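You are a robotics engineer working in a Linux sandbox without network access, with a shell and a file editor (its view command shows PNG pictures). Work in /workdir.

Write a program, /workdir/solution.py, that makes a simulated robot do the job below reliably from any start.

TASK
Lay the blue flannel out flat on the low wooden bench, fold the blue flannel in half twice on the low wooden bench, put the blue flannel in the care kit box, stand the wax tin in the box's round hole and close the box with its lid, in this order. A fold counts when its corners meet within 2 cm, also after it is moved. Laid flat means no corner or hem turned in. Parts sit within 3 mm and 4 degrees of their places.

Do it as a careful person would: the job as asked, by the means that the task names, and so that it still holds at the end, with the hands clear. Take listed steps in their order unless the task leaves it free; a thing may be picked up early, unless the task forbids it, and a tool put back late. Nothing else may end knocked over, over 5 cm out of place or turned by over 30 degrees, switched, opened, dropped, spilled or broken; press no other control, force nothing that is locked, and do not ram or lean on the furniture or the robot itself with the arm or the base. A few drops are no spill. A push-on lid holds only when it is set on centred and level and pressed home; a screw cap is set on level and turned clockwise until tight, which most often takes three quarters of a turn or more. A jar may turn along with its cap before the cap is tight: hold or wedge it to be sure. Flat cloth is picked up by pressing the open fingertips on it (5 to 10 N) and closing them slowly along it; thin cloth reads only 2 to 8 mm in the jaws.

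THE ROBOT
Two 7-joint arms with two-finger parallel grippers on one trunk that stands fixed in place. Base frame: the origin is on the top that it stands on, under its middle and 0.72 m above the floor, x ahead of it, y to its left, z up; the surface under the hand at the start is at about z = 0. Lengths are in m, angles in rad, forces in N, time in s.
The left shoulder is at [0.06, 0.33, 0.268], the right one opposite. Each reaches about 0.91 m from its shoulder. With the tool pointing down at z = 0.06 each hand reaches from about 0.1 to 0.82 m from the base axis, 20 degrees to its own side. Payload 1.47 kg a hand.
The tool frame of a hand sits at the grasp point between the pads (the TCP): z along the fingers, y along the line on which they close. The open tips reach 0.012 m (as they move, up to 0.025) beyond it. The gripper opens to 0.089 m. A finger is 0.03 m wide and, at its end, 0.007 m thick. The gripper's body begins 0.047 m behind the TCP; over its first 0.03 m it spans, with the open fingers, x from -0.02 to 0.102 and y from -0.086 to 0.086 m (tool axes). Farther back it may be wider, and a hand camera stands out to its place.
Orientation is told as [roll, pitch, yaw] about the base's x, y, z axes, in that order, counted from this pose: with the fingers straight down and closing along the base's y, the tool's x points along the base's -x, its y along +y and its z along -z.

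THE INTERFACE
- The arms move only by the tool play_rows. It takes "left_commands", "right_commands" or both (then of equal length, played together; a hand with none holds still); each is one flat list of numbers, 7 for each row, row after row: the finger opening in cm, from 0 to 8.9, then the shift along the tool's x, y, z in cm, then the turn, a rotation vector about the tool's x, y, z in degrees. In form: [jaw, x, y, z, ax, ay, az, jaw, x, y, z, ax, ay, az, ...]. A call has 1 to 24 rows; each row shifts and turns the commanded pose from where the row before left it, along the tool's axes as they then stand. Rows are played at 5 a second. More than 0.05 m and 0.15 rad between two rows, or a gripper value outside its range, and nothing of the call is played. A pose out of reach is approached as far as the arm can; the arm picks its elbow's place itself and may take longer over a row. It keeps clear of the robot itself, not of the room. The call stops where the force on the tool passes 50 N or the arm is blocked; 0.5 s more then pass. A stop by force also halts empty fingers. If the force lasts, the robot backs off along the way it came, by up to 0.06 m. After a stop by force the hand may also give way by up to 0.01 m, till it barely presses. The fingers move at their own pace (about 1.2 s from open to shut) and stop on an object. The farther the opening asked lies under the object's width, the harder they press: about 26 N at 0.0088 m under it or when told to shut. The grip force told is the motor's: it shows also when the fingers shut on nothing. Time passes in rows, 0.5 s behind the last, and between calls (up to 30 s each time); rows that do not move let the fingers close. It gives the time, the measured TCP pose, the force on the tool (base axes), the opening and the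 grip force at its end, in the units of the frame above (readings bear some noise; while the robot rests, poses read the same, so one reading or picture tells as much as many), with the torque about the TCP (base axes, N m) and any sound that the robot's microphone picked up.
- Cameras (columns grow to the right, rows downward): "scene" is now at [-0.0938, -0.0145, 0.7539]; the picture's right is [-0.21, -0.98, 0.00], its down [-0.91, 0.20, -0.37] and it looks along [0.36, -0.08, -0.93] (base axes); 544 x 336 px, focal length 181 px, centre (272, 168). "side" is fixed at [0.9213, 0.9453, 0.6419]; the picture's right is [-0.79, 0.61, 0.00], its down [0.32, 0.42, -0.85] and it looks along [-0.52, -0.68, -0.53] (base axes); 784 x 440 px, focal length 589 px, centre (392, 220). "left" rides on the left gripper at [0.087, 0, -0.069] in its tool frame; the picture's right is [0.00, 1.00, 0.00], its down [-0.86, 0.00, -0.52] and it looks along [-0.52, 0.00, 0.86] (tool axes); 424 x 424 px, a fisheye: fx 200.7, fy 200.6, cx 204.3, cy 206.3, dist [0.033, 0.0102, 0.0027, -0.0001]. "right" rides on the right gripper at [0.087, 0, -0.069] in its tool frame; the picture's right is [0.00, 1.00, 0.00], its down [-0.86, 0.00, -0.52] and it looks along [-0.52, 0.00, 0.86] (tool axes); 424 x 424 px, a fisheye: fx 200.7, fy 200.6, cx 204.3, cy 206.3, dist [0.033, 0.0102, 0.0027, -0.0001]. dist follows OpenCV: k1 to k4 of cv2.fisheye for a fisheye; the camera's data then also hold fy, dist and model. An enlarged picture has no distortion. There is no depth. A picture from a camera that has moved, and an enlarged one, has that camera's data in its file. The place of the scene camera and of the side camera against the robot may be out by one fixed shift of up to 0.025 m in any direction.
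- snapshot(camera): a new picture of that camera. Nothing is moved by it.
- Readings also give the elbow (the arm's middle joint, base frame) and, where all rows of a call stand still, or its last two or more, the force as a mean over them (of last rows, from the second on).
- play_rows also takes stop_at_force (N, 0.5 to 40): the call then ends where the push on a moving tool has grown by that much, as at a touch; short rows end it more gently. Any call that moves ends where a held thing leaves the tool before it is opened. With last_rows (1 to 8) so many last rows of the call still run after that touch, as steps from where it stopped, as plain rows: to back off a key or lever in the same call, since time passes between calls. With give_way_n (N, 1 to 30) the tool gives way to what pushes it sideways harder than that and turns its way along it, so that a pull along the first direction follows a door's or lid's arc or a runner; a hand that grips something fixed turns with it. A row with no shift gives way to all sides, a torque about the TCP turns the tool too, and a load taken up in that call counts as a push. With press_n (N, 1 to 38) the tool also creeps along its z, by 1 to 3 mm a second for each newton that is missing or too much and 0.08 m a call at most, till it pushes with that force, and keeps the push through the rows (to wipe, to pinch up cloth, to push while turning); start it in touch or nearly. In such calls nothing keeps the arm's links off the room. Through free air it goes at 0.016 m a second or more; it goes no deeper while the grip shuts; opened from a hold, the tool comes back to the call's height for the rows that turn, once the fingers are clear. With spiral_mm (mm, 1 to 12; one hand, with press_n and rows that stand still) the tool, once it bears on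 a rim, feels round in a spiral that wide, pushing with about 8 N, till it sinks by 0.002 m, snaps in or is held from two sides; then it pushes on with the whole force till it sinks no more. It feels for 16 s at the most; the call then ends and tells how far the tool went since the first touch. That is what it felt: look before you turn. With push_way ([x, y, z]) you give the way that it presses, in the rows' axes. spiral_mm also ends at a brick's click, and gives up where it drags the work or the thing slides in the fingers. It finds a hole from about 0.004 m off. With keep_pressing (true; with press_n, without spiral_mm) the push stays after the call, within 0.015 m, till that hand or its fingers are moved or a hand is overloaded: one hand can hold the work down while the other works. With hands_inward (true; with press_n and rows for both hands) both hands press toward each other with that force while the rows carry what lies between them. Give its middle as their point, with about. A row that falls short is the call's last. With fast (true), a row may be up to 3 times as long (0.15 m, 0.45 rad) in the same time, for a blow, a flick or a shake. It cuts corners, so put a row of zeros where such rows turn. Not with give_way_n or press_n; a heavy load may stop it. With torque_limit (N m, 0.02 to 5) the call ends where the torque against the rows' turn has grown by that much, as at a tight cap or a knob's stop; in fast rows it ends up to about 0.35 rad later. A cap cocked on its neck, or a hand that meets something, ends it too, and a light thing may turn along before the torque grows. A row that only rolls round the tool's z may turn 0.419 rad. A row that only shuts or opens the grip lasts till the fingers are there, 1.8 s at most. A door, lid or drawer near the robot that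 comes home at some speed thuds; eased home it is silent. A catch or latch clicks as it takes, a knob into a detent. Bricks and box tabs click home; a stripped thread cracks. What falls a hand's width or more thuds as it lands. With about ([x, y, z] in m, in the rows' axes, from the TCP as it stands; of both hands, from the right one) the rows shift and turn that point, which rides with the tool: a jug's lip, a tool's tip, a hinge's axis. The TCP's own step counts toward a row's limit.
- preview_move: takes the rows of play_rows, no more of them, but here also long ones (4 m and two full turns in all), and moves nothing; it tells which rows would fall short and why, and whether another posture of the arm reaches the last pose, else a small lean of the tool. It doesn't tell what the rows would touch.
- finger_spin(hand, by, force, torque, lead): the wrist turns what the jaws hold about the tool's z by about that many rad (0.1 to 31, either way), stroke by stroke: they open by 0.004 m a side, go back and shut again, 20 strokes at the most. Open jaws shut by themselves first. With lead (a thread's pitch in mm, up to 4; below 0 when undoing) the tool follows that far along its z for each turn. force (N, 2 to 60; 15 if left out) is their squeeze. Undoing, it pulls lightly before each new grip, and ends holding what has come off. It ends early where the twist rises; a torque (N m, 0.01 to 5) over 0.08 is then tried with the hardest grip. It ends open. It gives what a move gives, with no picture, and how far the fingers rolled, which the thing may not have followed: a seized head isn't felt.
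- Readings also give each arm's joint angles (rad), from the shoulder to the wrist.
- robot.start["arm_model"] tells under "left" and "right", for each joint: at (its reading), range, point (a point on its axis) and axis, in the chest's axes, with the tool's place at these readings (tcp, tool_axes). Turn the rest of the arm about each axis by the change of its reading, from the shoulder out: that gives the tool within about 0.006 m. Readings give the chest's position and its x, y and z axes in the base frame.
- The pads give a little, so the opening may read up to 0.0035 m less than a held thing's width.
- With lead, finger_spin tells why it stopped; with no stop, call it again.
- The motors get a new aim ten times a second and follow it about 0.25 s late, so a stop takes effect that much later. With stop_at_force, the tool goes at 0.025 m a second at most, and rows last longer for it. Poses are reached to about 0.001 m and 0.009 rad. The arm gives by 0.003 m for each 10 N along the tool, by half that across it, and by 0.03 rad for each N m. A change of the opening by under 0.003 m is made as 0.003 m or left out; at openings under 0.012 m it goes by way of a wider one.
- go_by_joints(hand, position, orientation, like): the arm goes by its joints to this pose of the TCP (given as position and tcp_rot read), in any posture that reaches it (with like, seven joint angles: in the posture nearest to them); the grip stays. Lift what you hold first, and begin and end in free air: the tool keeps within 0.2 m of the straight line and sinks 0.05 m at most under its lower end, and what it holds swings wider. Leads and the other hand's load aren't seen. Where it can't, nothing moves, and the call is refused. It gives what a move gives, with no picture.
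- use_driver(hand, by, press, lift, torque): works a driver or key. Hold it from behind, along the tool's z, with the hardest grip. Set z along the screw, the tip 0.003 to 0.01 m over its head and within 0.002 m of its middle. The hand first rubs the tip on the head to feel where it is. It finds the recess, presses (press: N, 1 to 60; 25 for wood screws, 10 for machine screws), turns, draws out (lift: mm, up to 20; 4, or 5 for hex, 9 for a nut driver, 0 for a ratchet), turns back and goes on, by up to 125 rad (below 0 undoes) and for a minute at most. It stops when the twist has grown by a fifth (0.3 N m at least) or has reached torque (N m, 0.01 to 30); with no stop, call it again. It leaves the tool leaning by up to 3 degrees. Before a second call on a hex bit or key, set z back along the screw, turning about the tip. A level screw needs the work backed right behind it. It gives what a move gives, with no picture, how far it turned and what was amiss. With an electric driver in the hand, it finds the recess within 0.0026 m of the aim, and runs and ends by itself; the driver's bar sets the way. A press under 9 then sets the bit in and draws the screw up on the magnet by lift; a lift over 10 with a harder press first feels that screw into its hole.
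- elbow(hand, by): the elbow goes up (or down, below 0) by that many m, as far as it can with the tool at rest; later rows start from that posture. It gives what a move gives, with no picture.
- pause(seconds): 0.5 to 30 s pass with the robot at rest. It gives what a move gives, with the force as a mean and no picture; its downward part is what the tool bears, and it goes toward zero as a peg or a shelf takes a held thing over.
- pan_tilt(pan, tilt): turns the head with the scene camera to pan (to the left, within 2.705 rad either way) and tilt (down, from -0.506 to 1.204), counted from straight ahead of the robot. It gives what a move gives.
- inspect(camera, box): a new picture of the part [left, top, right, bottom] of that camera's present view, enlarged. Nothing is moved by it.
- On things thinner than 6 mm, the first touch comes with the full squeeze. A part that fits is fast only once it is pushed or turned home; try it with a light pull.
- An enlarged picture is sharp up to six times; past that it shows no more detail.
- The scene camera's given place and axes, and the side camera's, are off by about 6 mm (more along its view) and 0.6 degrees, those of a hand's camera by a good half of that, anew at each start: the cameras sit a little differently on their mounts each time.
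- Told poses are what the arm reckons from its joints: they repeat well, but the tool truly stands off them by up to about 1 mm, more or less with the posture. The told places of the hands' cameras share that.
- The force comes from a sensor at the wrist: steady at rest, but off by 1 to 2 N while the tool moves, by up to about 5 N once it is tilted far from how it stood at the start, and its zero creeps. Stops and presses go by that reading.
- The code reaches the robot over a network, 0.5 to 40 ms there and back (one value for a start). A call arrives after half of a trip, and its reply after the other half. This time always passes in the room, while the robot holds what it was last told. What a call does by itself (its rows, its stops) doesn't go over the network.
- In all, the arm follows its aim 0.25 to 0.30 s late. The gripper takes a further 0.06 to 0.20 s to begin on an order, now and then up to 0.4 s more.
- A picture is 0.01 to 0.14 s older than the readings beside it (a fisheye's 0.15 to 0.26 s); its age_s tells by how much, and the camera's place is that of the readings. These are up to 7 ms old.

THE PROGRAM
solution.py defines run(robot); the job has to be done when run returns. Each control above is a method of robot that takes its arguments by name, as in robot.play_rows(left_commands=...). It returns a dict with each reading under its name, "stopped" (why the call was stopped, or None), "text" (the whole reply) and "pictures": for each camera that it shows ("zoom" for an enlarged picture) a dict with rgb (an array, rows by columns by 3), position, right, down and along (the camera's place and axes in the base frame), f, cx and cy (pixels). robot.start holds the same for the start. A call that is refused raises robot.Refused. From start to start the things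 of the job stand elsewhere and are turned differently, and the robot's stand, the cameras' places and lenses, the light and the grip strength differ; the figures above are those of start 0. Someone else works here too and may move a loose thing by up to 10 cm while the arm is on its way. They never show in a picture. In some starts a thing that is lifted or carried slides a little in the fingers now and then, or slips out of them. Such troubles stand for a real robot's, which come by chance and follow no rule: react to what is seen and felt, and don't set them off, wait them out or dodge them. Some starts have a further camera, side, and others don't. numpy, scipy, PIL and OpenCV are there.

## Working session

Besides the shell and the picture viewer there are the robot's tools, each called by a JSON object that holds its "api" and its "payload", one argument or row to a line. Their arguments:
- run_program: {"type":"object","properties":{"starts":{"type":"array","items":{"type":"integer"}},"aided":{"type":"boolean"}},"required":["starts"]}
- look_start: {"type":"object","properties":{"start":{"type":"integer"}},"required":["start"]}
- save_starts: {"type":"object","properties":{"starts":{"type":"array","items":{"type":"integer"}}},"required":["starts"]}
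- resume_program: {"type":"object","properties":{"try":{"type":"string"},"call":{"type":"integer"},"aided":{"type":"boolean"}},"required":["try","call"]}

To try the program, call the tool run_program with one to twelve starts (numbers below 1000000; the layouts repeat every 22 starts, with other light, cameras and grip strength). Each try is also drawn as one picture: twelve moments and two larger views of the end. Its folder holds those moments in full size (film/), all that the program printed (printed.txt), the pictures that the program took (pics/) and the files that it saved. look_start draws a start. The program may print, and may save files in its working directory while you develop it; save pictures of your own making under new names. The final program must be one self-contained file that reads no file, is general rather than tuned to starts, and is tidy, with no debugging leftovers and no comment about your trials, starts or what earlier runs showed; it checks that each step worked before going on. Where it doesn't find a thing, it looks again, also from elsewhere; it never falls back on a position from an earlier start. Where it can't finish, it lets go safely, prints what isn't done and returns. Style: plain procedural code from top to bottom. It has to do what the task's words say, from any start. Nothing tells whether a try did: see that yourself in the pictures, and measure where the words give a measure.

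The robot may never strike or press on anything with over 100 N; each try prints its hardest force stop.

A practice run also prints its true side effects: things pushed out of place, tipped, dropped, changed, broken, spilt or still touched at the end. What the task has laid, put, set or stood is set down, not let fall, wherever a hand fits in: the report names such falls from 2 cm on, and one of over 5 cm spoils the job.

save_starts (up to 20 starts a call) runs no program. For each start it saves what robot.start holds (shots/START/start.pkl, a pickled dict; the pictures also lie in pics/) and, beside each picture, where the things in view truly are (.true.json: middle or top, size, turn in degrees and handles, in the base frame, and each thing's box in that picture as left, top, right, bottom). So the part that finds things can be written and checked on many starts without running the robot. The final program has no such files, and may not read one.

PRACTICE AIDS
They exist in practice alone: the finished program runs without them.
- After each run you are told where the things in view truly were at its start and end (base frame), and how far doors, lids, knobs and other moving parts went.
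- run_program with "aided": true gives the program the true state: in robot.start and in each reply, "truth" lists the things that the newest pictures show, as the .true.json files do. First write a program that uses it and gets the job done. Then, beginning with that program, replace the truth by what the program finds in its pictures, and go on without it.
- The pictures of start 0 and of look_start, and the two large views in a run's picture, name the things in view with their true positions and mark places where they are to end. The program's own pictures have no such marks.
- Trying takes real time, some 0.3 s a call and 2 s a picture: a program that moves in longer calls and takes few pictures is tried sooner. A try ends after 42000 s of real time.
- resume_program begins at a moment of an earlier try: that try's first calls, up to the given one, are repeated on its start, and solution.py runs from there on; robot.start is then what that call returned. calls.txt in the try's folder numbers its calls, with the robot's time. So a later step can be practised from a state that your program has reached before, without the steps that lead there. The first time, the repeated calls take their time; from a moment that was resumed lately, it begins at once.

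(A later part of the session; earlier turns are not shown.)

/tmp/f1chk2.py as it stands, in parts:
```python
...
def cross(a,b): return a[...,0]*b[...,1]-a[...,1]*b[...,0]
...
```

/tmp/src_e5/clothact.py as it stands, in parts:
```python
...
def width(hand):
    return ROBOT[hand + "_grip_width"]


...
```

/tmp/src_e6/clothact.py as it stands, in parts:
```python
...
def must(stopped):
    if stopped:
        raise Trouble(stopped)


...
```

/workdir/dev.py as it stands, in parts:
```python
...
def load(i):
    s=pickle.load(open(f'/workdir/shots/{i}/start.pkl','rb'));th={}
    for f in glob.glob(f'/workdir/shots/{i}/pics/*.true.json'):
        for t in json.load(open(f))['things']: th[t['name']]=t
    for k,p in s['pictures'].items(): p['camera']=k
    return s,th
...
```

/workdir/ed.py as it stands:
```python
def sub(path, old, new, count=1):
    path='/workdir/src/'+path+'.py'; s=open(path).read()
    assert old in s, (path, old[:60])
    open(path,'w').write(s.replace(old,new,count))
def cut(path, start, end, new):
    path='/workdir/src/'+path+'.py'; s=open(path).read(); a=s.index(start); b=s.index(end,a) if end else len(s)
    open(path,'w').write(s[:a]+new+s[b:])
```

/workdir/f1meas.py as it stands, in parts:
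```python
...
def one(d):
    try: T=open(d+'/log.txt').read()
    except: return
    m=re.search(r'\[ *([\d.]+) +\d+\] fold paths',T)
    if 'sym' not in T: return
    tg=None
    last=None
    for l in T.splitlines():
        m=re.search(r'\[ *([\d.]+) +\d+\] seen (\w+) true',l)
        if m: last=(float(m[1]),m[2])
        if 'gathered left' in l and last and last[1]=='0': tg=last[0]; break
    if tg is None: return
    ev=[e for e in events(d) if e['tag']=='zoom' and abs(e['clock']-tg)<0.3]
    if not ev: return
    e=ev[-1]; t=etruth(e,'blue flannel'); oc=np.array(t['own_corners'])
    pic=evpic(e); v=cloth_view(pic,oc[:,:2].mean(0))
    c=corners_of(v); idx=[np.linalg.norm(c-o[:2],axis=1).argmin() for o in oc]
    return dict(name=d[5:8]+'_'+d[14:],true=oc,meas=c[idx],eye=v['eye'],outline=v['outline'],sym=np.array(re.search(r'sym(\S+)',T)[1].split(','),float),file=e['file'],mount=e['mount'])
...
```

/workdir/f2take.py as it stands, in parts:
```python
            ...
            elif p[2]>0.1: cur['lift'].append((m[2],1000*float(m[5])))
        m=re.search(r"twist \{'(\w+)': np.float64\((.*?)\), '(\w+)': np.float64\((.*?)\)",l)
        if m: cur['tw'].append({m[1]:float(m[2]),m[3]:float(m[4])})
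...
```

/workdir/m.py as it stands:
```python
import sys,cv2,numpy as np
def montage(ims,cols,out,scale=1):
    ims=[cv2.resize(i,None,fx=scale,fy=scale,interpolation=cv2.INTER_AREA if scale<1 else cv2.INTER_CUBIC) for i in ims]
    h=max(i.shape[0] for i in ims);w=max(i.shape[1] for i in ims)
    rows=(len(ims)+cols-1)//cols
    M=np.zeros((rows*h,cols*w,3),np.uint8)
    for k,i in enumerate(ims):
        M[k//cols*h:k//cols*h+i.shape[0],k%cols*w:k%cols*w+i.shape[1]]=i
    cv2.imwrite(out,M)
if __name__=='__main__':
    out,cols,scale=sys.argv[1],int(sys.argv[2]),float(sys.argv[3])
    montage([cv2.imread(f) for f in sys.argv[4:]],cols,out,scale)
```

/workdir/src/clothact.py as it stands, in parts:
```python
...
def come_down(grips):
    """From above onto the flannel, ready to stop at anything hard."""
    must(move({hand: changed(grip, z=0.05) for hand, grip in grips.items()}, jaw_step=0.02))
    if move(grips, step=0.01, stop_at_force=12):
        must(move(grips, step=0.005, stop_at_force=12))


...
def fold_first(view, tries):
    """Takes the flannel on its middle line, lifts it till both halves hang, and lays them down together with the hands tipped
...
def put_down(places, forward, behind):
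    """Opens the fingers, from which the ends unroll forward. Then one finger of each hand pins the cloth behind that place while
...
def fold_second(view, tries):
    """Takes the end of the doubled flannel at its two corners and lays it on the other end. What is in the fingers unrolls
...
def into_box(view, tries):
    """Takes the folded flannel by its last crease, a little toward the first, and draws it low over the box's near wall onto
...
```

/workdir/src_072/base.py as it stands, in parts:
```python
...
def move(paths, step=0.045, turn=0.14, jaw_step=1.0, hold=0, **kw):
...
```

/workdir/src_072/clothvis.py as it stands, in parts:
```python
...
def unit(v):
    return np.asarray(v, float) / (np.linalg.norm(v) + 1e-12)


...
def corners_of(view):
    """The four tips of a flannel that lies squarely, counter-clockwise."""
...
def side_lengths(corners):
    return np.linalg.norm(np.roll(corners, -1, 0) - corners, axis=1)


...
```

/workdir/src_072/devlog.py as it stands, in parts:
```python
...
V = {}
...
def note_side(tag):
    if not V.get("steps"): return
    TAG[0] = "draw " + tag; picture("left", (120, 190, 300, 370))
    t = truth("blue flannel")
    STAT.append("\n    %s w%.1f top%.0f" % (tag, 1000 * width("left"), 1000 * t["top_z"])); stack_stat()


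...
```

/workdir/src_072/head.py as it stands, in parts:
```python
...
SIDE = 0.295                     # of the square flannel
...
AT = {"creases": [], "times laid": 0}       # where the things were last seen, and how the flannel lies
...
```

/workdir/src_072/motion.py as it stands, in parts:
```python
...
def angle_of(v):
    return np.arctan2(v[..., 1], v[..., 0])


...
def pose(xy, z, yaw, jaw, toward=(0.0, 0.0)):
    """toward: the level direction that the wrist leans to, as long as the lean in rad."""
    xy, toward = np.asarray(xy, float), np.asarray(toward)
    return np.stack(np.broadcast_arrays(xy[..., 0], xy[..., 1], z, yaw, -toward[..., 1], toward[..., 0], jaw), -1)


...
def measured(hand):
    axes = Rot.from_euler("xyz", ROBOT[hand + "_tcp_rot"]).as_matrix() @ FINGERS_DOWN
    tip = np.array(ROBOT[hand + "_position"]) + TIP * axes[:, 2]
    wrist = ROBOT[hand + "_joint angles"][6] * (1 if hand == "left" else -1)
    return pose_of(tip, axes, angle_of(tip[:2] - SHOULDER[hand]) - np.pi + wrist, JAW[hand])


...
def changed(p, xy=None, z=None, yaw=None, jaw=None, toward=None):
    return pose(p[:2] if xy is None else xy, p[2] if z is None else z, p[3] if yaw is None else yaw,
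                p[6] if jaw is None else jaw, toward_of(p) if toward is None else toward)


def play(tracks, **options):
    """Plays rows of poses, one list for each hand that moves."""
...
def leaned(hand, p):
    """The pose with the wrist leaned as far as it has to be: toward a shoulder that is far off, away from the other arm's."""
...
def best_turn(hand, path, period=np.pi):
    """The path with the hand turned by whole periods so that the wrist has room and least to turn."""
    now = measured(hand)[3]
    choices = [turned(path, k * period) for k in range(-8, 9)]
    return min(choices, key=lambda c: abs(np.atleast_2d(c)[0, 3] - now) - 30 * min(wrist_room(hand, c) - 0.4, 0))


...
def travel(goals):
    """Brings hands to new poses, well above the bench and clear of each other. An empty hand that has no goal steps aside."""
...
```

```bash
cd /workdir; for r in 056 059 064 069 070 072 074; do d=$(ls -d runs/${r}_start* | head -1); echo $d $(ls $d/pics 2>/dev/null| wc -l); done; df -h /workdir | tail -1; sed -i "s/    if not ev: return/    if not ev or 'file' not in ev[-1]: return/" f1meas.py; time python3 f1meas.py
```

```text
runs/056_start44 0
runs/059_start68 0
runs/064_start88 0
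runs/069_start110 112
runs/070_start132 126
runs/072_start154 168
runs/074_start176 128
/dev/vda        252G  3.5G   78G   5% /
069_110  err along [ 1.2  1.3 -0.4  2.8] z [ 5.  2.  1. 10.] midL +0.4 midR +2.0 eye [-6. 44.] [-131. -131.  123.  132.]
069_111  err along [-1.  -0.9 -1.7 -2.2] z [3. 2. 1. 1.] midL -1.3 midR -1.6 eye [ 5. 47.] [-129. -128.  127.  130.]
069_114  err along [-0.2 -1.7 -0.1 -1.3] z [2. 2. 1. 1.] midL -0.9 midR -0.8 eye [ 2. 50.] [-131. -130.  125.  129.]
069_119  err along [-0.4 -0.8 -0.7 -1.6] z [1. 2. 1. 1.] midL -0.7 midR -1.0 eye [-2. 56.] [-130. -129.  126.  130.]
069_120  err along [-2.3 -2.2 -1.7 -3.1] z [4. 2. 1. 1.] midL -1.9 midR -2.7 eye [ 2. 42.] [-129. -129.  130.  132.]
069_121  err along [-2.  -2.6 -0.4 -1.9] z [1. 2. 1. 1.] midL -1.5 midR -2.0 eye [ 3. 52.] [-130. -129.  130.  131.]
069_123  err along [-2.  -3.5 -2.9 -3.1] z [1. 2. 1. 1.] midL -3.2 midR -2.5 eye [-0. 50.] [-129. -128.  129.  132.]
069_126  err along [-0.3 -0.   0.7 -3.2] z [1. 2. 3. 1.] midL +0.3 midR -1.8 eye [ 0. 50.] [-131. -131.  129.  129.]
069_129  err along [ 0.9 -0.8  0.9 -1.4] z [1. 2. 1. 1.] midL +0.1 midR -0.2 eye [-3. 50.] [-131. -129.  125.  131.]
070_132  err along [-2.1 -0.4 -1.2 -1.8] z [4. 2. 1. 1.] midL -0.8 midR -1.9 eye [ 1. 55.] [-129. -131.  124.  133.]
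070_136  err along [ 0.1 -0.8  0.3  0.1] z [3. 2. 1. 1.] midL -0.3 midR +0.1 eye [-0. 53.] [-130. -131.  124.  130.]
070_141  err along [-0.4 -1.9 -1.6 -1.8] z [1. 2. 1. 1.] midL -1.7 midR -1.1 eye [-6. 49.] [-128. -131.  127.  131.]
070_145  err along [ 0.7  0.7 -1.9 -3.1] z [1. 1. 1. 1.] midL -0.6 midR -1.2 eye [-1. 56.] [-130. -132.  130.  132.]
070_146  err along [-1.2 -0.8 -1.1 -2.1] z [2. 2. 1. 1.] midL -0.9 midR -1.7 eye [ 4. 51.] [-130. -130.  126.  129.]
070_149  err along [ 0.5 -0.1 -0.3 -1.2] z [5. 2. 1. 1.] midL -0.2 midR -0.3 eye [-0. 49.] [-131. -131.  126.  131.]
070_150  err along [-2.4 -1.1 -1.  -3.3] z [8. 3. 1. 1.] midL -1.0 midR -2.8 eye [ 2. 50.] [-128. -132.  125.  133.]
070_151  err along [ 0.6 -1.8 -0.8 -0.1] z [1. 2. 1. 1.] midL -1.3 midR +0.3 eye [-6. 47.] [-129. -130.  125.  132.]
070_153  err along [-2.9 -1.2 -2.2  0. ] z [8. 2. 1. 3.] midL -1.7 midR -1.4 eye [ 3. 46.] [-128. -130.  126.  131.]
072_154  err along [ 0.7 -0.1 -1.2 -0.8] z [4. 2. 1. 1.] midL -0.6 midR -0.0 eye [  1. -55.] [-129. -129.  125.  131.]
072_155  err along [-0.7 -1.  -1.  -3.1] z [1. 2. 1. 1.] midL -1.0 midR -1.9 eye [ 8. 48.] [-130. -130.  126.  129.]
072_158  err along [-0.5 -1.6 -1.3 -2.2] z [2. 2. 1. 1.] midL -1.4 midR -1.4 eye [ 8. 52.] [-131. -128.  129.  129.]
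072_159  err along [-0.7 -1.  -0.9 -1.4] z [1. 2. 1. 2.] midL -1.0 midR -1.1 eye [ 2. 52.] [-128. -131.  126.  131.]
072_163  err along [-1.2 -0.6 -0.1 -0.1] z [1. 2. 1. 1.] midL -0.3 midR -0.6 eye [ 4. 55.] [-129. -131.  125.  129.]
072_165  err along [ 0.9 -0.8  0.7 -0.8] z [1. 2. 1. 1.] midL -0.0 midR +0.0 eye [-2. 56.] [-131. -130.  125.  130.]
072_167  err along [0.7 1.  0.5 0. ] z [1. 2. 1. 1.] midL +0.7 midR +0.4 eye [-4. 51.] [-132. -132.  125.  129.]
072_168  err along [-0.7 -1.5 -0.8 -2.1] z [2. 2. 1. 1.] midL -1.1 midR -1.4 eye [22. 12.] [-130. -129.  123.  130.]
072_171  err along [-0.3  0.   0.2 -0.4] z [4. 2. 1. 1.] midL +0.1 midR -0.4 eye [-7. 52.] [-131. -131.  125.  130.]
072_172  err along [-2.1  0.3 -0.6 -2.1] z [8. 2. 1. 1.] midL -0.1 midR -2.1 eye [ 3. 50.] [-129. -133.  128.  132.]
072_173  err along [ 1.1  0.1  0.1 -1.2] z [1. 2. 1. 1.] midL +0.1 midR -0.1 eye [ 1. 54.] [-131. -131.  125.  131.]
072_175  err along [-6.2 -3.7 -2.3 -2.2] z [12.  2.  1.  1.] midL -3.0 midR -4.2 eye [ 2. 48.] [-128. -127.  127.  132.]
074_176  err along [-2.9 -1.5 -3.  -2.9] z [6. 2. 1. 1.] midL -2.2 midR -2.9 eye [-5. 54.] [-129. -129.  125.  132.]
074_177  err along [ 1.  -0.8  1.9  1.3] z [1. 2. 1. 2.] midL +0.6 midR +1.1 eye [ 3. 50.] [-131. -131.  128.  130.]
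074_180  err along [-1.  -1.3 -1.2 -0.5] z [3. 2. 1. 1.] midL -1.3 midR -0.7 eye [ 1. 51.] [-129. -131.  125.  131.]
074_181  err along [-1.4 -2.1 -0.4 -1. ] z [2. 2. 1. 1.] midL -1.2 midR -1.2 eye [ -0. -50.] [-129. -131.  129.  129.]
074_185  err along [-1.7 -1.4 -1.6 -2.5] z [2. 2. 1. 1.] midL -1.5 midR -2.1 eye [ 3. 50.] [-130. -129.  127.  131.]
074_187  err along [ 0.2 -1.5 -0.6 -1. ] z [1. 2. 1. 1.] midL -1.0 midR -0.4 eye [-1. 53.] [-131. -131.  127.  130.]
074_189  err along [-1.7 -4.  -1.4 -2. ] z [1. 2. 1. 1.] midL -2.7 midR -1.8 eye [ 0. 49.] [-128. -129.  127.  133.]
074_190  err along [-0.2 -0.9  1.  -0.9] z [2. 2. 1. 1.] midL +0.0 midR -0.6 eye [-1. 54.] [-130. -132.  116.  129.]
074_193  err along [-0.8 -0.5  0.4  2.2] z [ 4.  2.  1. 10.] midL -0.1 midR +0.7 eye [-3. 58.] [-130. -139.  117.  132.]
074_195  err along [-0.7 -2.7 -0.9 -1.2] z [1. 2. 1. 2.] midL -1.8 midR -0.9 eye [ 1. 50.] [-130. -130.  127.  129.]
074_197  err along [-5.7 -3.1 -2.6 -2.2] z [9. 2. 1. 2.] midL -2.8 midR -4.0 eye [ 1. 48.] [-118. -130.  128.  139.]
real	0m1.326s
user	0m1.923s
sys	0m0.489s
```

```bash
cd /workdir; cat > /tmp/f1est.py <<'E'
exec(open('/workdir/dev.py').read())
R=pickle.load(open('/tmp/f1meas.pkl','rb'))
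res={}
for r in R:
    oc=r['true'][:,:2]; c=r['meas']; line=r['outline']
    for hand,(i,j,i2,j2) in (('L',(1,2,0,3)),('R',(0,3,1,2))):
        u=unit(c[j]-c[i]); tm=(oc[i]+oc[j])@u/2
        def hem(k,k2,lo,hi):
            w=unit(c[k2]-c[k]); d=line-c[k]; s=d@w
            sel=(s>lo)&(s<hi)&(np.abs(cross(w,d))<0.02)
            return c[k]@u+np.mean(cross(w,d[sel]))*cross(w,u)
        est={'corner':(c[i]+c[j])@u/2}
        for lo,hi in ((0.01,0.03),(0.02,0.05),(0.03,0.07),(0.05,0.12)):
            est['hem%g'%lo]=(hem(i,i2,lo,hi)+hem(j,j2,lo,hi))/2
        est['avg']=(est['corner']+est['hem0.03'])/2
        for k,v in est.items(): res.setdefault((hand,k),[]).append(1000*(v-tm))
for k,v in res.items():
    v=np.array(v); print(k,'mean %.1f sd %.2f min %.1f max %.1f'%(v.mean(),v.std(),v.min(),v.max()),{R[i]['name'][4:]:round(v[i],1) for i in range(len(R)) if R[i]['name'][4:] in ('175','197','190','193','110')})
E
python3 /tmp/f1est.py | sed 's/np.float64//g'
```

```text
('L', 'corner') mean -0.9 sd 0.97 min -3.2 max 0.7 {'110': (0.4), '175': (-3.0), '190': (0.0), '193': (-0.1), '197': (-2.8)}
('L', 'hem0.01') mean -1.7 sd 1.11 min -4.0 max 0.2 {'110': (-0.8), '175': (-4.0), '190': (-0.6), '193': (-1.0), '197': (-3.1)}
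('L', 'hem0.02') mean -2.0 sd 1.27 min -5.6 max 0.2 {'110': (-0.9), '175': (-4.1), '190': (-1.2), '193': (-1.7), '197': (-3.9)}
('L', 'hem0.03') mean -2.3 sd 1.40 min -7.4 max 0.3 {'110': (-1.1), '175': (-4.0), '190': (-1.6), '193': (-2.1), '197': (-4.2)}
('L', 'hem0.05') mean -1.9 sd 1.58 min -9.1 max 0.5 {'110': (-1.0), '175': (-3.4), '190': (-1.3), '193': (-2.0), '197': (-3.8)}
('L', 'avg') mean -1.6 sd 1.10 min -4.8 max 0.3 {'110': (-0.3), '175': (-3.5), '190': (-0.8), '193': (-1.1), '197': (-3.5)}
('R', 'corner') mean -1.1 sd 1.26 min -4.2 max 2.0 {'110': (2.0), '175': (-4.2), '190': (-0.5), '193': (0.8), '197': (-4.0)}
('R', 'hem0.01') mean -0.2 sd 0.93 min -2.6 max 1.7 {'110': (1.7), '175': (-2.6), '190': (0.0), '193': (1.1), '197': (-1.9)}
('R', 'hem0.02') mean -0.1 sd 0.83 min -1.6 max 2.1 {'110': (1.4), '175': (-1.5), '190': (0.0), '193': (0.5), '197': (-1.5)}
('R', 'hem0.03') mean -0.0 sd 0.83 min -1.8 max 2.3 {'110': (1.3), '175': (-0.9), '190': (0.1), '193': (0.2), '197': (-1.4)}
('R', 'hem0.05') mean -0.5 sd 1.11 min -4.9 max 2.3 {'110': (1.0), '175': (-2.1), '190': (-0.7), '193': (-0.4), '197': (-1.9)}
('R', 'avg') mean -0.6 sd 0.98 min -2.7 max 1.6 {'110': (1.6), '175': (-2.6), '190': (-0.2), '193': (0.5), '197': (-2.7)}
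```

```bash
cd /workdir; for d in runs/069_start* runs/07[0-4]_start*; do awk -v n=${d:5} '/STAT/{f=1} f && /^ [0-9]+s s(2|3|None) a0\.2[4-9].* L[0-9]/{print n, $0}' $d/log.txt | cut -c1-125; done | sort -k3,3 -k9,9 | sed 's/_start/_/'
```

```text
070_150  281s s2 a0.28 [30] o0.28 z18: L166 0(-10 3 z1) 1(-1 -8 z18) 2(19 1 z9) 3(-8 5 z3) l2.7 
069_111  247s s2 a0.29 [35] o0.29 z20: L167 0(-13 -1 z1) 1(9 -1 z16) 2(19 2 z10) 3(-15 0 z2) l9.7 
074_195  314s s2 a0.28 [14] o0.27 z21: L160 0(-2 0 z1) 1(-4 2 z14) 2(7 -3 z8) 3(-2 1 z3) l10.9 
070_136  273s s2 a0.28 [19] o0.28 z22: L159 0(-4 -5 z1) 1(-1 3 z14) 2(7 6 z11) 3(-2 -4 z3) !! could not measure the box 
070_136  303s s2 a0.28 [19] o0.28 z22: L159 0(-4 -5 z1) 1(-1 3 z14) 2(7 6 z11) 3(-2 -4 z3) l4.0 
074_176  256s s2 a0.27 [16] o0.27 z19: L158 0(-4 -2 z1) 1(0 2 z15) 2(7 1 z11) 3(-3 -1 z3) l4.8 
072_154  426s s2 a0.28 [16] o0.27 z19: L158 0(-5 -3 z1) 1(2 -0 z14) 2(6 3 z11) 3(-3 -0 z3) l10.8 
070_149  289s s2 a0.27 [20] o0.27 z19: L159 0(-6 -1 z1) 1(1 -1 z15) 2(10 1 z12) 3(-4 2 z3) l10.8 
070_153  234s s2 a0.28 [19] o0.27 z19: L158 0(-6 1 z1) 1(4 -4 z16) 2(9 2 z12) 3(-6 1 z4) l5.3 
072_165  316s s2 a0.27 [19] o0.27 z19: L158 0(-6 -1 z1) 1(1 -1 z15) 2(9 1 z12) 3(-4 1 z3) l4.1 
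072_168  294s s2 a0.27 [17] o0.26 z18: L157 0(-6 -2 z1) 1(3 1 z14) 2(6 1 z12) 3(-3 -0 z3) l(z0.8 Fz7.9 Fo1.8 inner0.24) 
070_145  273s s2 a0.27 [18] o0.27 z19: L157 0(-7 -2 z1) 1(3 -2 z15) 2(9 3 z7) 3(-5 1 z3) l6.3 
070_146  242s s2 a0.28 [20] o0.27 z20: L161 0(-7 -1 z1) 1(2 -0 z15) 2(10 3 z11) 3(-5 -2 z3) l4.1 
070_151  244s s2 a0.28 [19] o0.27 z19: L158 0(-7 -2 z1) 1(3 -1 z14) 2(9 3 z9) 3(-5 0 z3) l4.6 
072_155  258s s2 a0.28 [22] o0.27 z20: L159 0(-7 2 z1) 1(1 -4 z13) 2(12 -2 z11) 3(-6 4 z3) l6.0 
072_175  257s s2 a0.27 [18] o0.27 z20: L159 0(-7 -0 z1) 1(3 -0 z11) 2(8 0 z10) 3(-4 0 z3) l(z1.3 Fz8.0 Fo0.2 inner-0.07)
074_177  268s s2 a0.28 [20] o0.27 z21: L159 0(-7 1 z1) 1(4 -2 z16) 2(11 -3 z9) 3(-7 4 z5) l5.3 
074_185  259s s2 a0.28 [20] o0.27 z20: L158 0(-7 2 z1) 1(1 -4 z16) 2(11 -2 z8) 3(-5 4 z3) l6.2 
074_187  242s s2 a0.27 [16] o0.27 z19: L159 0(-7 -0 z1) 1(4 -2 z7) 2(9 1 z2) 3(-6 2 z2) l3.7 
072_158  239s s2 a0.28 [21] o0.27 z20: L159 0(-8 1 z1) 1(3 -3 z14) 2(10 0 z12) 3(-5 2 z3) l(z0.8 Fz8.4 Fo1.5 inner0.27) 
072_163  251s s2 a0.28 [21] o0.27 z19: L159 0(-8 1 z1) 1(2 -4 z15) 2(10 0 z12) 3(-5 3 z3) l4.8 
072_167  254s s2 a0.27 [20] o0.27 z19: L158 0(-8 0 z1) 1(3 -4 z14) 2(9 1 z11) 3(-5 2 z3) l(z0.3 Fz7.0 Fo1.4 inner0.18) l
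074_180  233s s2 a0.27 [20] o0.27 z19: L158 0(-8 -0 z1) 1(5 1 z8) 2(10 -0 z8) 3(-6 0 z3) l4.4 
070_141  239s s2 a0.28 [23] o0.28 z18: L161 0(-9 1 z1) 1(4 -3 z14) 2(12 -0 z11) 3(-7 3 z3) l7.2 
072_172  293s s2 a0.27 [21] o0.27 z19: L157 0(-9 -1 z1) 1(3 0 z16) 2(10 -0 z12) 3(-4 1 z3) l6.5 
070_132  243s s2 a0.27 [106] o0.27 z23: L158 0(15 13 z1) 1(-61 -42 z5) 2(30 14 z8) 3(16 15 z2) l4.3 
072_173  332s s2 a0.27 [106] o0.26 z25: L158 0(17 11 z1) 1(-64 -37 z7) 2(29 13 z4) 3(18 13 z3) l(z0.1 Fz7.5 Fo0.8 inner0
074_181  367s s2 a0.27 [20] o0.26 z22: L157 0(4 1 z1) 1(-6 0 z18) 2(1 -2 z12) 3(1 1 z3) l6.0 
072_159  364s s2 a0.28 [ 2 12] o0.27 z33: L168 0(36 34 z1) 1(-114 -97 z8) 2(43 26 z7) 3(35 36 z2) l(z1.6 Fz7.3 Fo-0.4 in
072_158  272s s3 a0.27 [21] o0.26 z28: L161 0(-0 3 z6) 1(-9 -1 z25) 2(10 -4 z22) 3(-0 3 z8)
072_163  281s s3 a0.26 [20] o0.25 z28: L153 0(-0 3 z6) 1(-3 -4 z24) 2(2 -1 z22) 3(1 2 z8)
074_180  262s s3 a0.25 [15] o0.25 z29: L152 0(-0 2 z6) 1(-1 -3 z20) 2(1 -1 z19) 3(-0 1 z8) 
074_185  289s s3 a0.26 [21] o0.26 z26: L155 0(-0 5 z6) 1(-7 -5 z23) 2(6 -5 z16) 3(1 5 z8) 
070_132  271s s3 a0.25 [25] o0.24 z35: L152 0(-1 5 z6) 1(0 -12 z25) 2(3 2 z12) 3(-2 5 z8)
072_175  290s s3 a0.27 [23] o0.26 z25: L158 0(-1 6 z6) 1(-3 -6 z25) 2(3 -5 z21) 3(1 5 z8)
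069_111  274s s3 a0.28 [33] o0.28 z29: L166 0(-11 -2 z6) 1(-0 0 z24) 2(20 4 z15) 3(-10 -3 z8)
069_123  274s s3 a0.28 [38] o0.28 z28: L168 0(-12 3 z6) 1(1 -5 z24) 2(23 -1 z16) 3(-12 3 z7)
074_187  271s s3 a0.27 [15] o0.26 z27: L157 0(-4 -3 z6) 1(1 2 z16) 2(8 2 z13) 3(-4 -1 z8) 
070_141  266s s3 a0.27 [21] o0.26 z31: L157 0(0 5 z6) 1(-5 -5 z24) 2(6 -5 z20) 3(-1 5 z8)
074_176  284s s3 a0.25 [20] o0.25 z29: L151 0(0 2 z6) 1(-2 -2 z25) 2(3 -1 z18) 3(-1 1 z8) 
074_177  299s s3 a0.26 [23] o0.26 z28: L155 0(0 4 z6) 1(-5 -6 z26) 2(4 -4 z20) 3(1 5 z9) 
070_145  303s s3 a0.25 [17] o0.25 z28: L150 0(1 1 z6) 1(-3 -4 z22) 2(2 -0 z16) 3(0 3 z9)
070_149  317s s3 a0.26 [23] o0.27 z31: L161 0(1 1 z6) 1(-13 -2 z22) 2(8 -3 z24) 3(5 3 z8)
070_150  310s s3 a0.27 [21] o0.26 z36: L159 0(1 -0 z6) 1(-7 -7 z25) 2(9 6 z20) 3(-3 1 z7)
070_153  262s s3 a0.26 [22] o0.25 z25: L153 0(1 4 z6) 1(-6 -4 z25) 2(4 -1 z22) 3(2 2 z9)
072_167  289s s3 a0.26 [22] o0.26 z30: L160 0(1 2 z6) 1(-11 -1 z24) 2(7 -3 z21) 3(3 2 z8)
074_195  340s s3 a0.26 [17] o0.26 z26: L156 0(1 3 z6) 1(-8 -1 z20) 2(6 -4 z16) 3(1 2 z9) 
074_181  399s s3 a0.27 [32] o0.26 z32: L158 0(12 -1 z6) 1(-13 1 z25) 2(-7 0 z18) 3(8 -1 z10) 
072_155  290s s3 a0.25 [20] o0.25 z27: L153 0(2 2 z6) 1(-5 -3 z24) 2(2 -1 z21) 3(2 2 z8)
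072_165  350s s3 a0.25 [19] o0.25 z28: L155 0(2 2 z6) 1(-3 -4 z23) 2(1 -1 z20) 3(0 3 z9)
070_151  271s s3 a0.26 [19] o0.26 z32: L158 0(3 -4 z6) 1(-6 1 z22) 2(1 6 z15) 3(2 -3 z8)
072_173  366s s3 a0.26 [29] o0.25 z29: L157 0(3 2 z6) 1(-15 -5 z26) 2(11 0 z14) 3(1 3 z8)
072_168  327s s3 a0.25 [31] o0.25 z29: L155 0(4 0 z6) 1(-18 4 z26) 2(8 -2 z21) 3(6 -2 z8)
072_172  328s s3 a0.25 [20] o0.25 z32: L153 0(4 -1 z6) 1(-3 0 z25) 2(4 -0 z22) 3(-6 1 z8)
070_136  329s s3 a0.27 [27] o0.26 z27: L168 0(5 -8 z6) 1(-10 8 z22) 2(-0 8 z21) 3(6 -8 z8)
070_146  271s s3 a0.26 [21] o0.25 z35: L162 0(5 -3 z6) 1(-8 2 z22) 2(0 5 z22) 3(3 -4 z8)
072_154  457s s3 a0.26 [24] o0.26 z28: L157 0(5 -2 z6) 1(-9 2 z25) 2(1 2 z22) 3(3 -2 z9)
072_159  400s s3 a0.27 [ 3 15] o0.27 z37: L165 0(37 33 z6) 1(-120 -86 z21) 2(45 21 z15) 3(38 32 z9)
069_121  253s sNone a0.29 [34] o0.28 z25: L172 0(-8 4 z1) 1(-4 -9 z14) 2(22 -3 z13) 3(-9 7 z2) !! the flannel doesn't li
```

```bash
cd /workdir; cp -r src src_074; cat > /tmp/e.py <<'E'
from ed import sub,cut
sub('clothact','''    """Grips at both ends of the flannel's middle line. What a side lacks in length is curled up at the hem that the hands
    held, if they held only one, so its true middle lies toward that hem."""
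    corners, held = corners_of(view), AT["hem"]
    sides = (np.roll(corners, -1, 0) - corners) / side_lengths(corners)[:, None]
    curled = np.clip(SIDE + 0.0015 - side_lengths(corners), 0, 0.008) * (sides @ held) * (AT["times laid"] == 1)
    mids = (corners + np.roll(corners, -1, 0) + curled[:, None] * sides) / 2 - 0.001 * held
''','''    """Grips at both ends of the flannel's middle line. The hem that trailed is wavy, so it looks a little farther out than it is."""
    corners = corners_of(view)
    mids = (corners + np.roll(corners, -1, 0)) / 2 + 0.0007 * AT["hem"]
''')
sub('clothact','''    AT.update({"flannel": plan["centre"], "hem": -back, "creases": plan.get("creases", []), "times laid": AT["times laid"] + 1})''','''    AT.update(flannel=plan["centre"], hem=-back, creases=plan.get("creases", []))''')
sub('head','''AT = {"creases": [], "times laid": 0}       # where''','''AT = {"creases": []}             # where''')
sub('clothact','def fold_first(view, tries):','def fold_first(view):')
sub('clothact','def fold_second(view, tries):','def fold_second(view):')
sub('clothact','def into_box(view, tries):','def into_box(view):')
sub('clothact','    for tries in range(4):\n        try:\n            step(view, tries)','    for _ in range(4):\n        try:\n            step(view)')
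sub('clothact','def put_down(places, forward, behind):','def put_down(places, forward):')
sub('clothact','p[:2] - behind * forward, z=0.012','p[:2] - 0.007 * forward, z=0.012')
sub('clothact','''    must(move({hand: [changed(measured(hand), z=0.04), changed(measured(hand), z=0.1)] for hand in starts}, step=[0.012, 0.03]))
''','''    up = {hand: [changed(measured(hand), z=0.04), changed(measured(hand), z=0.1)] for hand in starts}
    if move(up, step=[0.012, 0.03]):
        must(move(up, step=[0.012, 0.03]))
''')
sub('clothact','unit(sum(far) - sum(near)), V["bites"][tries], {}','unit(sum(far) - sum(near)), 0.044, {}')
sub('clothact','end - 0.007 * side + (0.007 + 0.82 * bite) * out','end - 0.007 * side + (bite + 0.0015) * out')
sub('clothact','if not (0.003 < width(hem_hand) < 0.0072','if not (0.0025 < width(hem_hand) < 0.0072')
sub('clothact','put_down(places, out, 0.047 - bite)','put_down(places, out)')
sub('clothact',', -out, 0.05 - (0.007 + 0.82 * bite))',', -out)')
cut('clothact','    for aside in V["asides"]:','\n\ndef felt_outline','''    spot = felt + max(corner @ across + 0.012, -0.07) * across + max(corner @ along + 0.012, -0.065) * along
    spot = best_turn("left", leaned("left", pose(spot, 0.02, angle_of(across), 0)))
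    travel({"left": changed(spot, z=0.08)})
    come_down({"left": spot})
    play({"left": [spot] * 6}, press_n=6)
    move({"left": changed(spot, z=0.1)}, step=0.015)
    note_side("pressed")
''')
sub('clothvis','long < 0.17 and gap','long < 0.165 and gap')
E
PYTHONPATH=. python3 /tmp/e.py; sed -n '/^def press_end/,/^def lies_in_box/p' src/clothact.py; grep -n 'V\[' src/{vis,clothvis,motion,rigid,plan,find,clothact,rigidact,final}.py; cat src/e10.py; cat src/rigidact.py
```

```text
def press_end(view):
    """Presses the end of the flap, which stands up a little, down on the layers under it."""
    (across, along), felt = AT["creases"], way_into_box()[0]
    corner = corners_of(view)[(corners_of(view) @ (across + along)).argmin()] - felt
    spot = felt + max(corner @ across + 0.012, -0.07) * across + max(corner @ along + 0.012, -0.065) * along
    spot = best_turn("left", leaned("left", pose(spot, 0.02, angle_of(across), 0)))
    travel({"left": changed(spot, z=0.08)})
    come_down({"left": spot})
    play({"left": [spot] * 6}, press_n=6)
    move({"left": changed(spot, z=0.1)}, step=0.015)
    note_side("pressed")


def felt_outline():
    return rectangle(way_into_box()[0], AT["box"][2], (0.2, 0.2))


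def lies_in_box(view):

def trial_gather(view):
    (across, along), felt = AT["creases"], way_into_box()[0]
    corner = corners_of(view)[(corners_of(view) @ (across + along)).argmin()]
    start = best_turn("left", leaned("left", pose(corner + 0.012 * across + 0.052 * along, 0.02, angle_of(across), 0.013)))
    travel({"left": changed(start, z=0.08)})
    for jaws in ((*[0.013] * 4, *np.linspace(0.013, 0.053, 7), 0.053), (*[0.053] * 4, *np.linspace(0.053, 0.03, 5), 0.03, 0.03)):
        track = [with_opening(changed(start, xy=start[:2] - along * (jaw - start[6]) / 2), jaw) for jaw in jaws]
        come_down({"left": track[0]})
        play({"left": track}, press_n=6)
        note_side("wiping")
        move({"left": changed(measured("left"), z=0.08)}, step=0.015)
        note_side("wiped")


def run(robot):
    ROBOT.update(robot.start, robot=robot)
    k = int(np.linalg.norm(np.array(XVAR) - (robot.start["left_position"] + robot.start["right_position"]), axis=1).argmin())
    V.update({"steps": 1, "bites": (0.044, 0.028, 0.044, 0.028) if k % 3 == 2 else (0.028, 0.028, 0.044, 0.028), "asides": (0.012, 0.05, 0.1)})
    STAT.append("bite%s" % V["bites"][0])
    try:
        survey()
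        view = lay_flat()
        view = advance(fold_first, view, 0, 1)
        view = advance(fold_second, view, 1, 2)
        view = advance(into_box, view, 2, BOXED)
        press_end(view)
        trial_gather(view)
    except (GivenUp, Undone, *MISHAPS) as reason:
        note_trouble(reason)
    log("STAT", *STAT)

# ---------------------------------------------------------------- handling the tin and the lid

def grasp(grip, least, most):
    """Comes down on a thing, shuts the left hand on it and checks its width."""
    must(move({"left": changed(grip, z=grip[2] + 0.03)}))
    must(move({"left": grip}, step=0.01, stop_at_force=8))
    must(move({"left": changed(grip, jaw=0)}, rest=2))
    note_bite(["left"])
    if not least < width("left") < most:
        raise Trouble("the fingers missed")


def carry(name, path, **options):
    """Moves what the left hand holds; should it slip out, it is looked for where the hand then was."""
    stopped = move({"left": path}, **options)
    AT[name][:3] = measured("left")[[0, 1, 3]]
    must(stopped)


def seat(goal):
    """Lowers what the left hand holds to the goal, feeling for the way in if it meets an edge. Returns how far it stays above."""
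    must(move({"left": changed(goal, z=goal[2] + 0.014)}, step=0.02, rest=1))
    move({"left": changed(goal, z=goal[2] - 0.004)}, step=0.002, stop_at_force=4)
    STAT.append("touch%.1f" % (1000 * (measured("left")[2] - goal[2])))
    if measured("left")[2] > goal[2] + 0.002:
        play({"left": [measured("left")] * 3}, press_n=8, spiral_mm=5)
        STAT.append("spiral%.1f" % (1000 * (measured("left")[2] - goal[2])))
    return measured("left")[2] - goal[2]


def release():
    p = changed(measured("left"), jaw=width("left") + 0.022)
    must(move({"left": p}, rest=2))
    must(move({"left": leaned("left", changed(p, z=max(p[2] + 0.05, 0.1), toward=(0, 0)))}, step=0.02))


def height_at(xy, about, yaw, press=0, rub=0.0):
    """Presses on a top with the shut fingertips and tells how high it is. One that is too high is rubbed round, so that it drops in."""
    p = leaned("left", pose(xy, about, yaw, 0))
    travel({"left": changed(p, z=about + 0.06)})
    must(move({"left": changed(p, z=about + 0.016)}, step=0.01, jaw_step=0.02, rest=1))
    move({"left": changed(p, z=about - 0.008)}, step=0.002, stop_at_force=3)
    top = measured("left")[2]
    STAT.append("top%.1f" % (1000 * top))
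    if press and (top > about + 0.0015 or not rub):
        turns = np.arange(0, 7.1, np.pi / 4) if rub else np.zeros(4)
        play({"left": [changed(p, xy=xy + by, z=top) for by in [0, 0, *(rub * heading(turns)), 0, 0]]}, press_n=press)
        top = min(top, measured("left")[2] + 0.0003 * press)
        STAT.append("pressed%.1f" % (1000 * top))
    must(move({"left": changed(p, z=about + 0.06, jaw=0.02)}, step=0.02))
    return top


def tin_turn(end_yaw):
    """The hand's yaw at the tin: with the camera away from the mast and the fingers clear of the box."""
    tin, box = AT["tin"][:2], footprint("box")
    if point_gaps(tin, box) < 0:
        return end_yaw
    wanted = end_yaw + wrap(angle_of(-tin) - end_yaw) * (point_gaps(tin, box) > 0.1)
    yaws = within_turn("left", tin, wanted + np.radians(np.arange(-90, 91, 10)))
    return yaws[(np.minimum(shapes_gap(rectangle(tin, yaws, (0.03, 0.125)), box), 0.012) - 0.001 * np.abs(yaws - wanted)).argmax()]


def place_tin():
    """Tells whether the tin stands in the hole; if not, carries it there, low over the bench."""
    end_yaw = best_turn("left", pose(AT["box"], 0.1, AT["box"][2] + np.pi / 2, 0), 2 * np.pi)[3]
    locate("box", end_yaw)
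    hole, outward = placed(AT["box"], HOLE), left_of(heading(AT["box"][2]))
    end_yaw += wrap(angle_of(outward) - end_yaw)
    locate("tin", tin_turn(end_yaw))
    tin, top, yaw = AT["tin"][:2].copy(), TIN_TOP, tin_turn(end_yaw)
    gap = point_gaps(tin, footprint("box"))
    boxed = gap < 0
    if boxed:
        top = height_at(tin, TIN_TOP + FLOOR, end_yaw, 4 * (np.linalg.norm(tin - hole[:2]) < 0.008), 0.005)
        STAT.append("tin off%.1f" % (1000 * np.linalg.norm(tin - hole[:2])))
        if top < TIN_TOP + FLOOR + 0.0015 and np.linalg.norm(tin - hole[:2]) < 0.012:
            return True
    grip = pose(tin, top - 0.014 - 0.005 * (not boxed), yaw, 0.078)
    must(move({"left": changed(grip, z=0.08)}))
    grasp(grip, 0.046, 0.056)
    ready = pose(hole[:2] + 0.087 * outward, 0.03, end_yaw, 0)
    if boxed:
        path = [changed(grip, z=0.07, jaw=0), changed(ready, z=0.07)]
    else:
        clear = tin + unit(tin - AT["box"][:2]) * 1.5 * max(0.07 - gap, 0)
        along = heading(AT["box"][2]) * np.clip((clear - ready[:2]) @ heading(AT["box"][2]), -0.19, 0.19)
        path = [changed(grip, z=0.03, jaw=0), changed(grip, xy=clear, z=0.03, jaw=0), changed(ready, xy=ready[:2] + along)]
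    carry("tin", path + [ready], step=0.03, rest=1)
    TAG[0] = "tin held"
    pic, hand = picture("left"), measured("left")
    held, plain = fit_rings([pic], np.r_[hand[:2], 0, hand[2] + top - grip[2]], lifts=np.arange(-0.008, 0.005, 0.002))
    hole, plainer = fit_rings([pic], np.r_[hole[:2], 0, INSERT], (HOLE_RADIUS,))
    foot = held[3] - TIN_TOP - hand[2]
    STAT.append("held x%.1f z%.1f s%.2f/%.2f" % ((held[:2] - hand[:2]) @ outward * 1000, foot * 1000, plain, plainer))
    if min(plain, plainer) < 0.5 or np.linalg.norm(held[:2] - hand[:2]) > 0.0055:
        raise Trouble("the tin has slid in the fingers")
    goal = leaned("left", pose(hole[:2] + hand[:2] - held[:2], FLOOR - foot, hand[3], 0))
    carry("tin", [changed(p, z=RIM + 0.005 - foot) for p in (ready, goal)], step=0.035)
    seat(goal)
    release()
    return False


def lid_turns():
    """The hand's yaws at the lid and at the box, with the lid's short side along the hand's x."""
    options = []
    for k, m in product(range(-4, 3), range(-4, 3)):
        path = [pose(AT["lid"], 0.1, AT["lid"][2] + k * np.pi, 0), pose(AT["box"], 0.1, AT["box"][2] + m * np.pi, 0)]
        options.append((10 * min(wrist_room("left", path), 0.9) - abs(path[1][3] - path[0][3]), path[0][3], path[1][3]))
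    return max(options)[1:]


def see_lid():
    """Measures the lid from two places, with its height and its tilt. Returns the hand's yaw at the lid."""
    pic = locate("lid", lid_turns()[0])
    TAG[0] = "lid close"
    yaw = lid_turns()[0]
    near = look_from("left", leaned("left", pose(AT["lid"], AT["lid"][3] + 0.11, yaw, OPEN)))
    lid, share = fit_lid([pic, near], AT["lid"], np.eye(6))
    check("lid", lid, share)
    if share < 0.5:
        raise Trouble("the lid is not where it was")
    AT["lid"] = lid
    return lid_turns()[0]


def place_lid():
    """Tells whether the lid sits on the box; if not, sets it on, or else down in front of the box for a new start."""
    if point_gaps(AT["lid"][:2], footprint("box")) > 0.05:
        locate("box", lid_turns()[1])
    yaw, lid = see_lid(), AT["lid"].copy()
    end_yaw, on_bench = lid_turns()[1], lid[3] < LID_TOP + 0.005
    STAT.append("lid z%.1f t%.1f" % (1000 * lid[3], np.degrees(np.hypot(*lid[4:]))))
    if abs(lid[3] - LID_SEATED) < 0.008 and np.hypot(*lid[4:]) < 0.05:
        spot = lid[:2] + 0.04 * unit(SHOULDER["left"] - lid[:2])
        if height_at(spot, LID_SEATED, angle_of(lid[:2] - spot) - np.pi / 2, 12) < LID_SEATED + 0.0018:
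            return True
    grip = leaned("left", pose(placed(lid, [0, 0, 0.005]), max(lid[3], LID_TOP) + 0.005 if not on_bench else LID_TOP + 0.005, yaw, 0.06))
    must(move({"left": changed(grip, z=grip[2] + 0.06)}))
    grasp(grip, 0.012, 0.028)
    toward = heading(AT["box"][2]) * np.sign(heading(AT["box"][2]) @ AT["box"][:2])
    ready = pose(AT["box"][:2] - 0.27 * toward, 0.035, end_yaw, 0)
    goal = leaned("left", pose(AT["box"], LID_SEATED + 0.005, end_yaw, 0))
    if on_bench:
        carry("lid", [changed(grip, z=0.035, jaw=0), ready], step=0.025, turn=0.08, rest=1)
        TAG[0] = "lid held"
        pic, hand = picture("left"), measured("left")
        held, share = fit_lid([pic], np.r_[hand[:2], hand[3], hand[2] - 0.005, 0, 0], np.vstack([np.r_[heading(hand[3]), 0, 0, 0, 0], np.eye(6)[2:5]]),
                              (0.007, 0.002))
        check("lid", held, share)
        off = held[:2] - hand[:2]
        STAT.append("held x%.1f z%.1f a%.1f s%.2f" % (off @ heading(hand[3]) * 1000, (held[3] - hand[2] + 0.005) * 1000, np.degrees(held[2] - hand[3]), share))
        if share < 0.75 or held[3] < hand[2] - 0.009 or np.linalg.norm(off) > 0.005:
            raise Trouble("the lid has slid in the fingers")
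        goal = changed(goal, xy=goal[:2] - off, yaw=end_yaw - held[2] + hand[3])
        carry("lid", [changed(ready, z=0.09), changed(goal, z=0.09)], step=0.03)
        if seat(goal) < 0.0035:
            AT["lid"] = np.r_[AT["box"][:3], LID_SEATED, 0, 0]
            release()
            return False
    carry("lid", [changed(measured("left"), z=0.095), changed(ready, z=0.095), ready], step=0.025)
    AT["lid"][3:] = LID_TOP, 0, 0
    free_hands()
    return False
```

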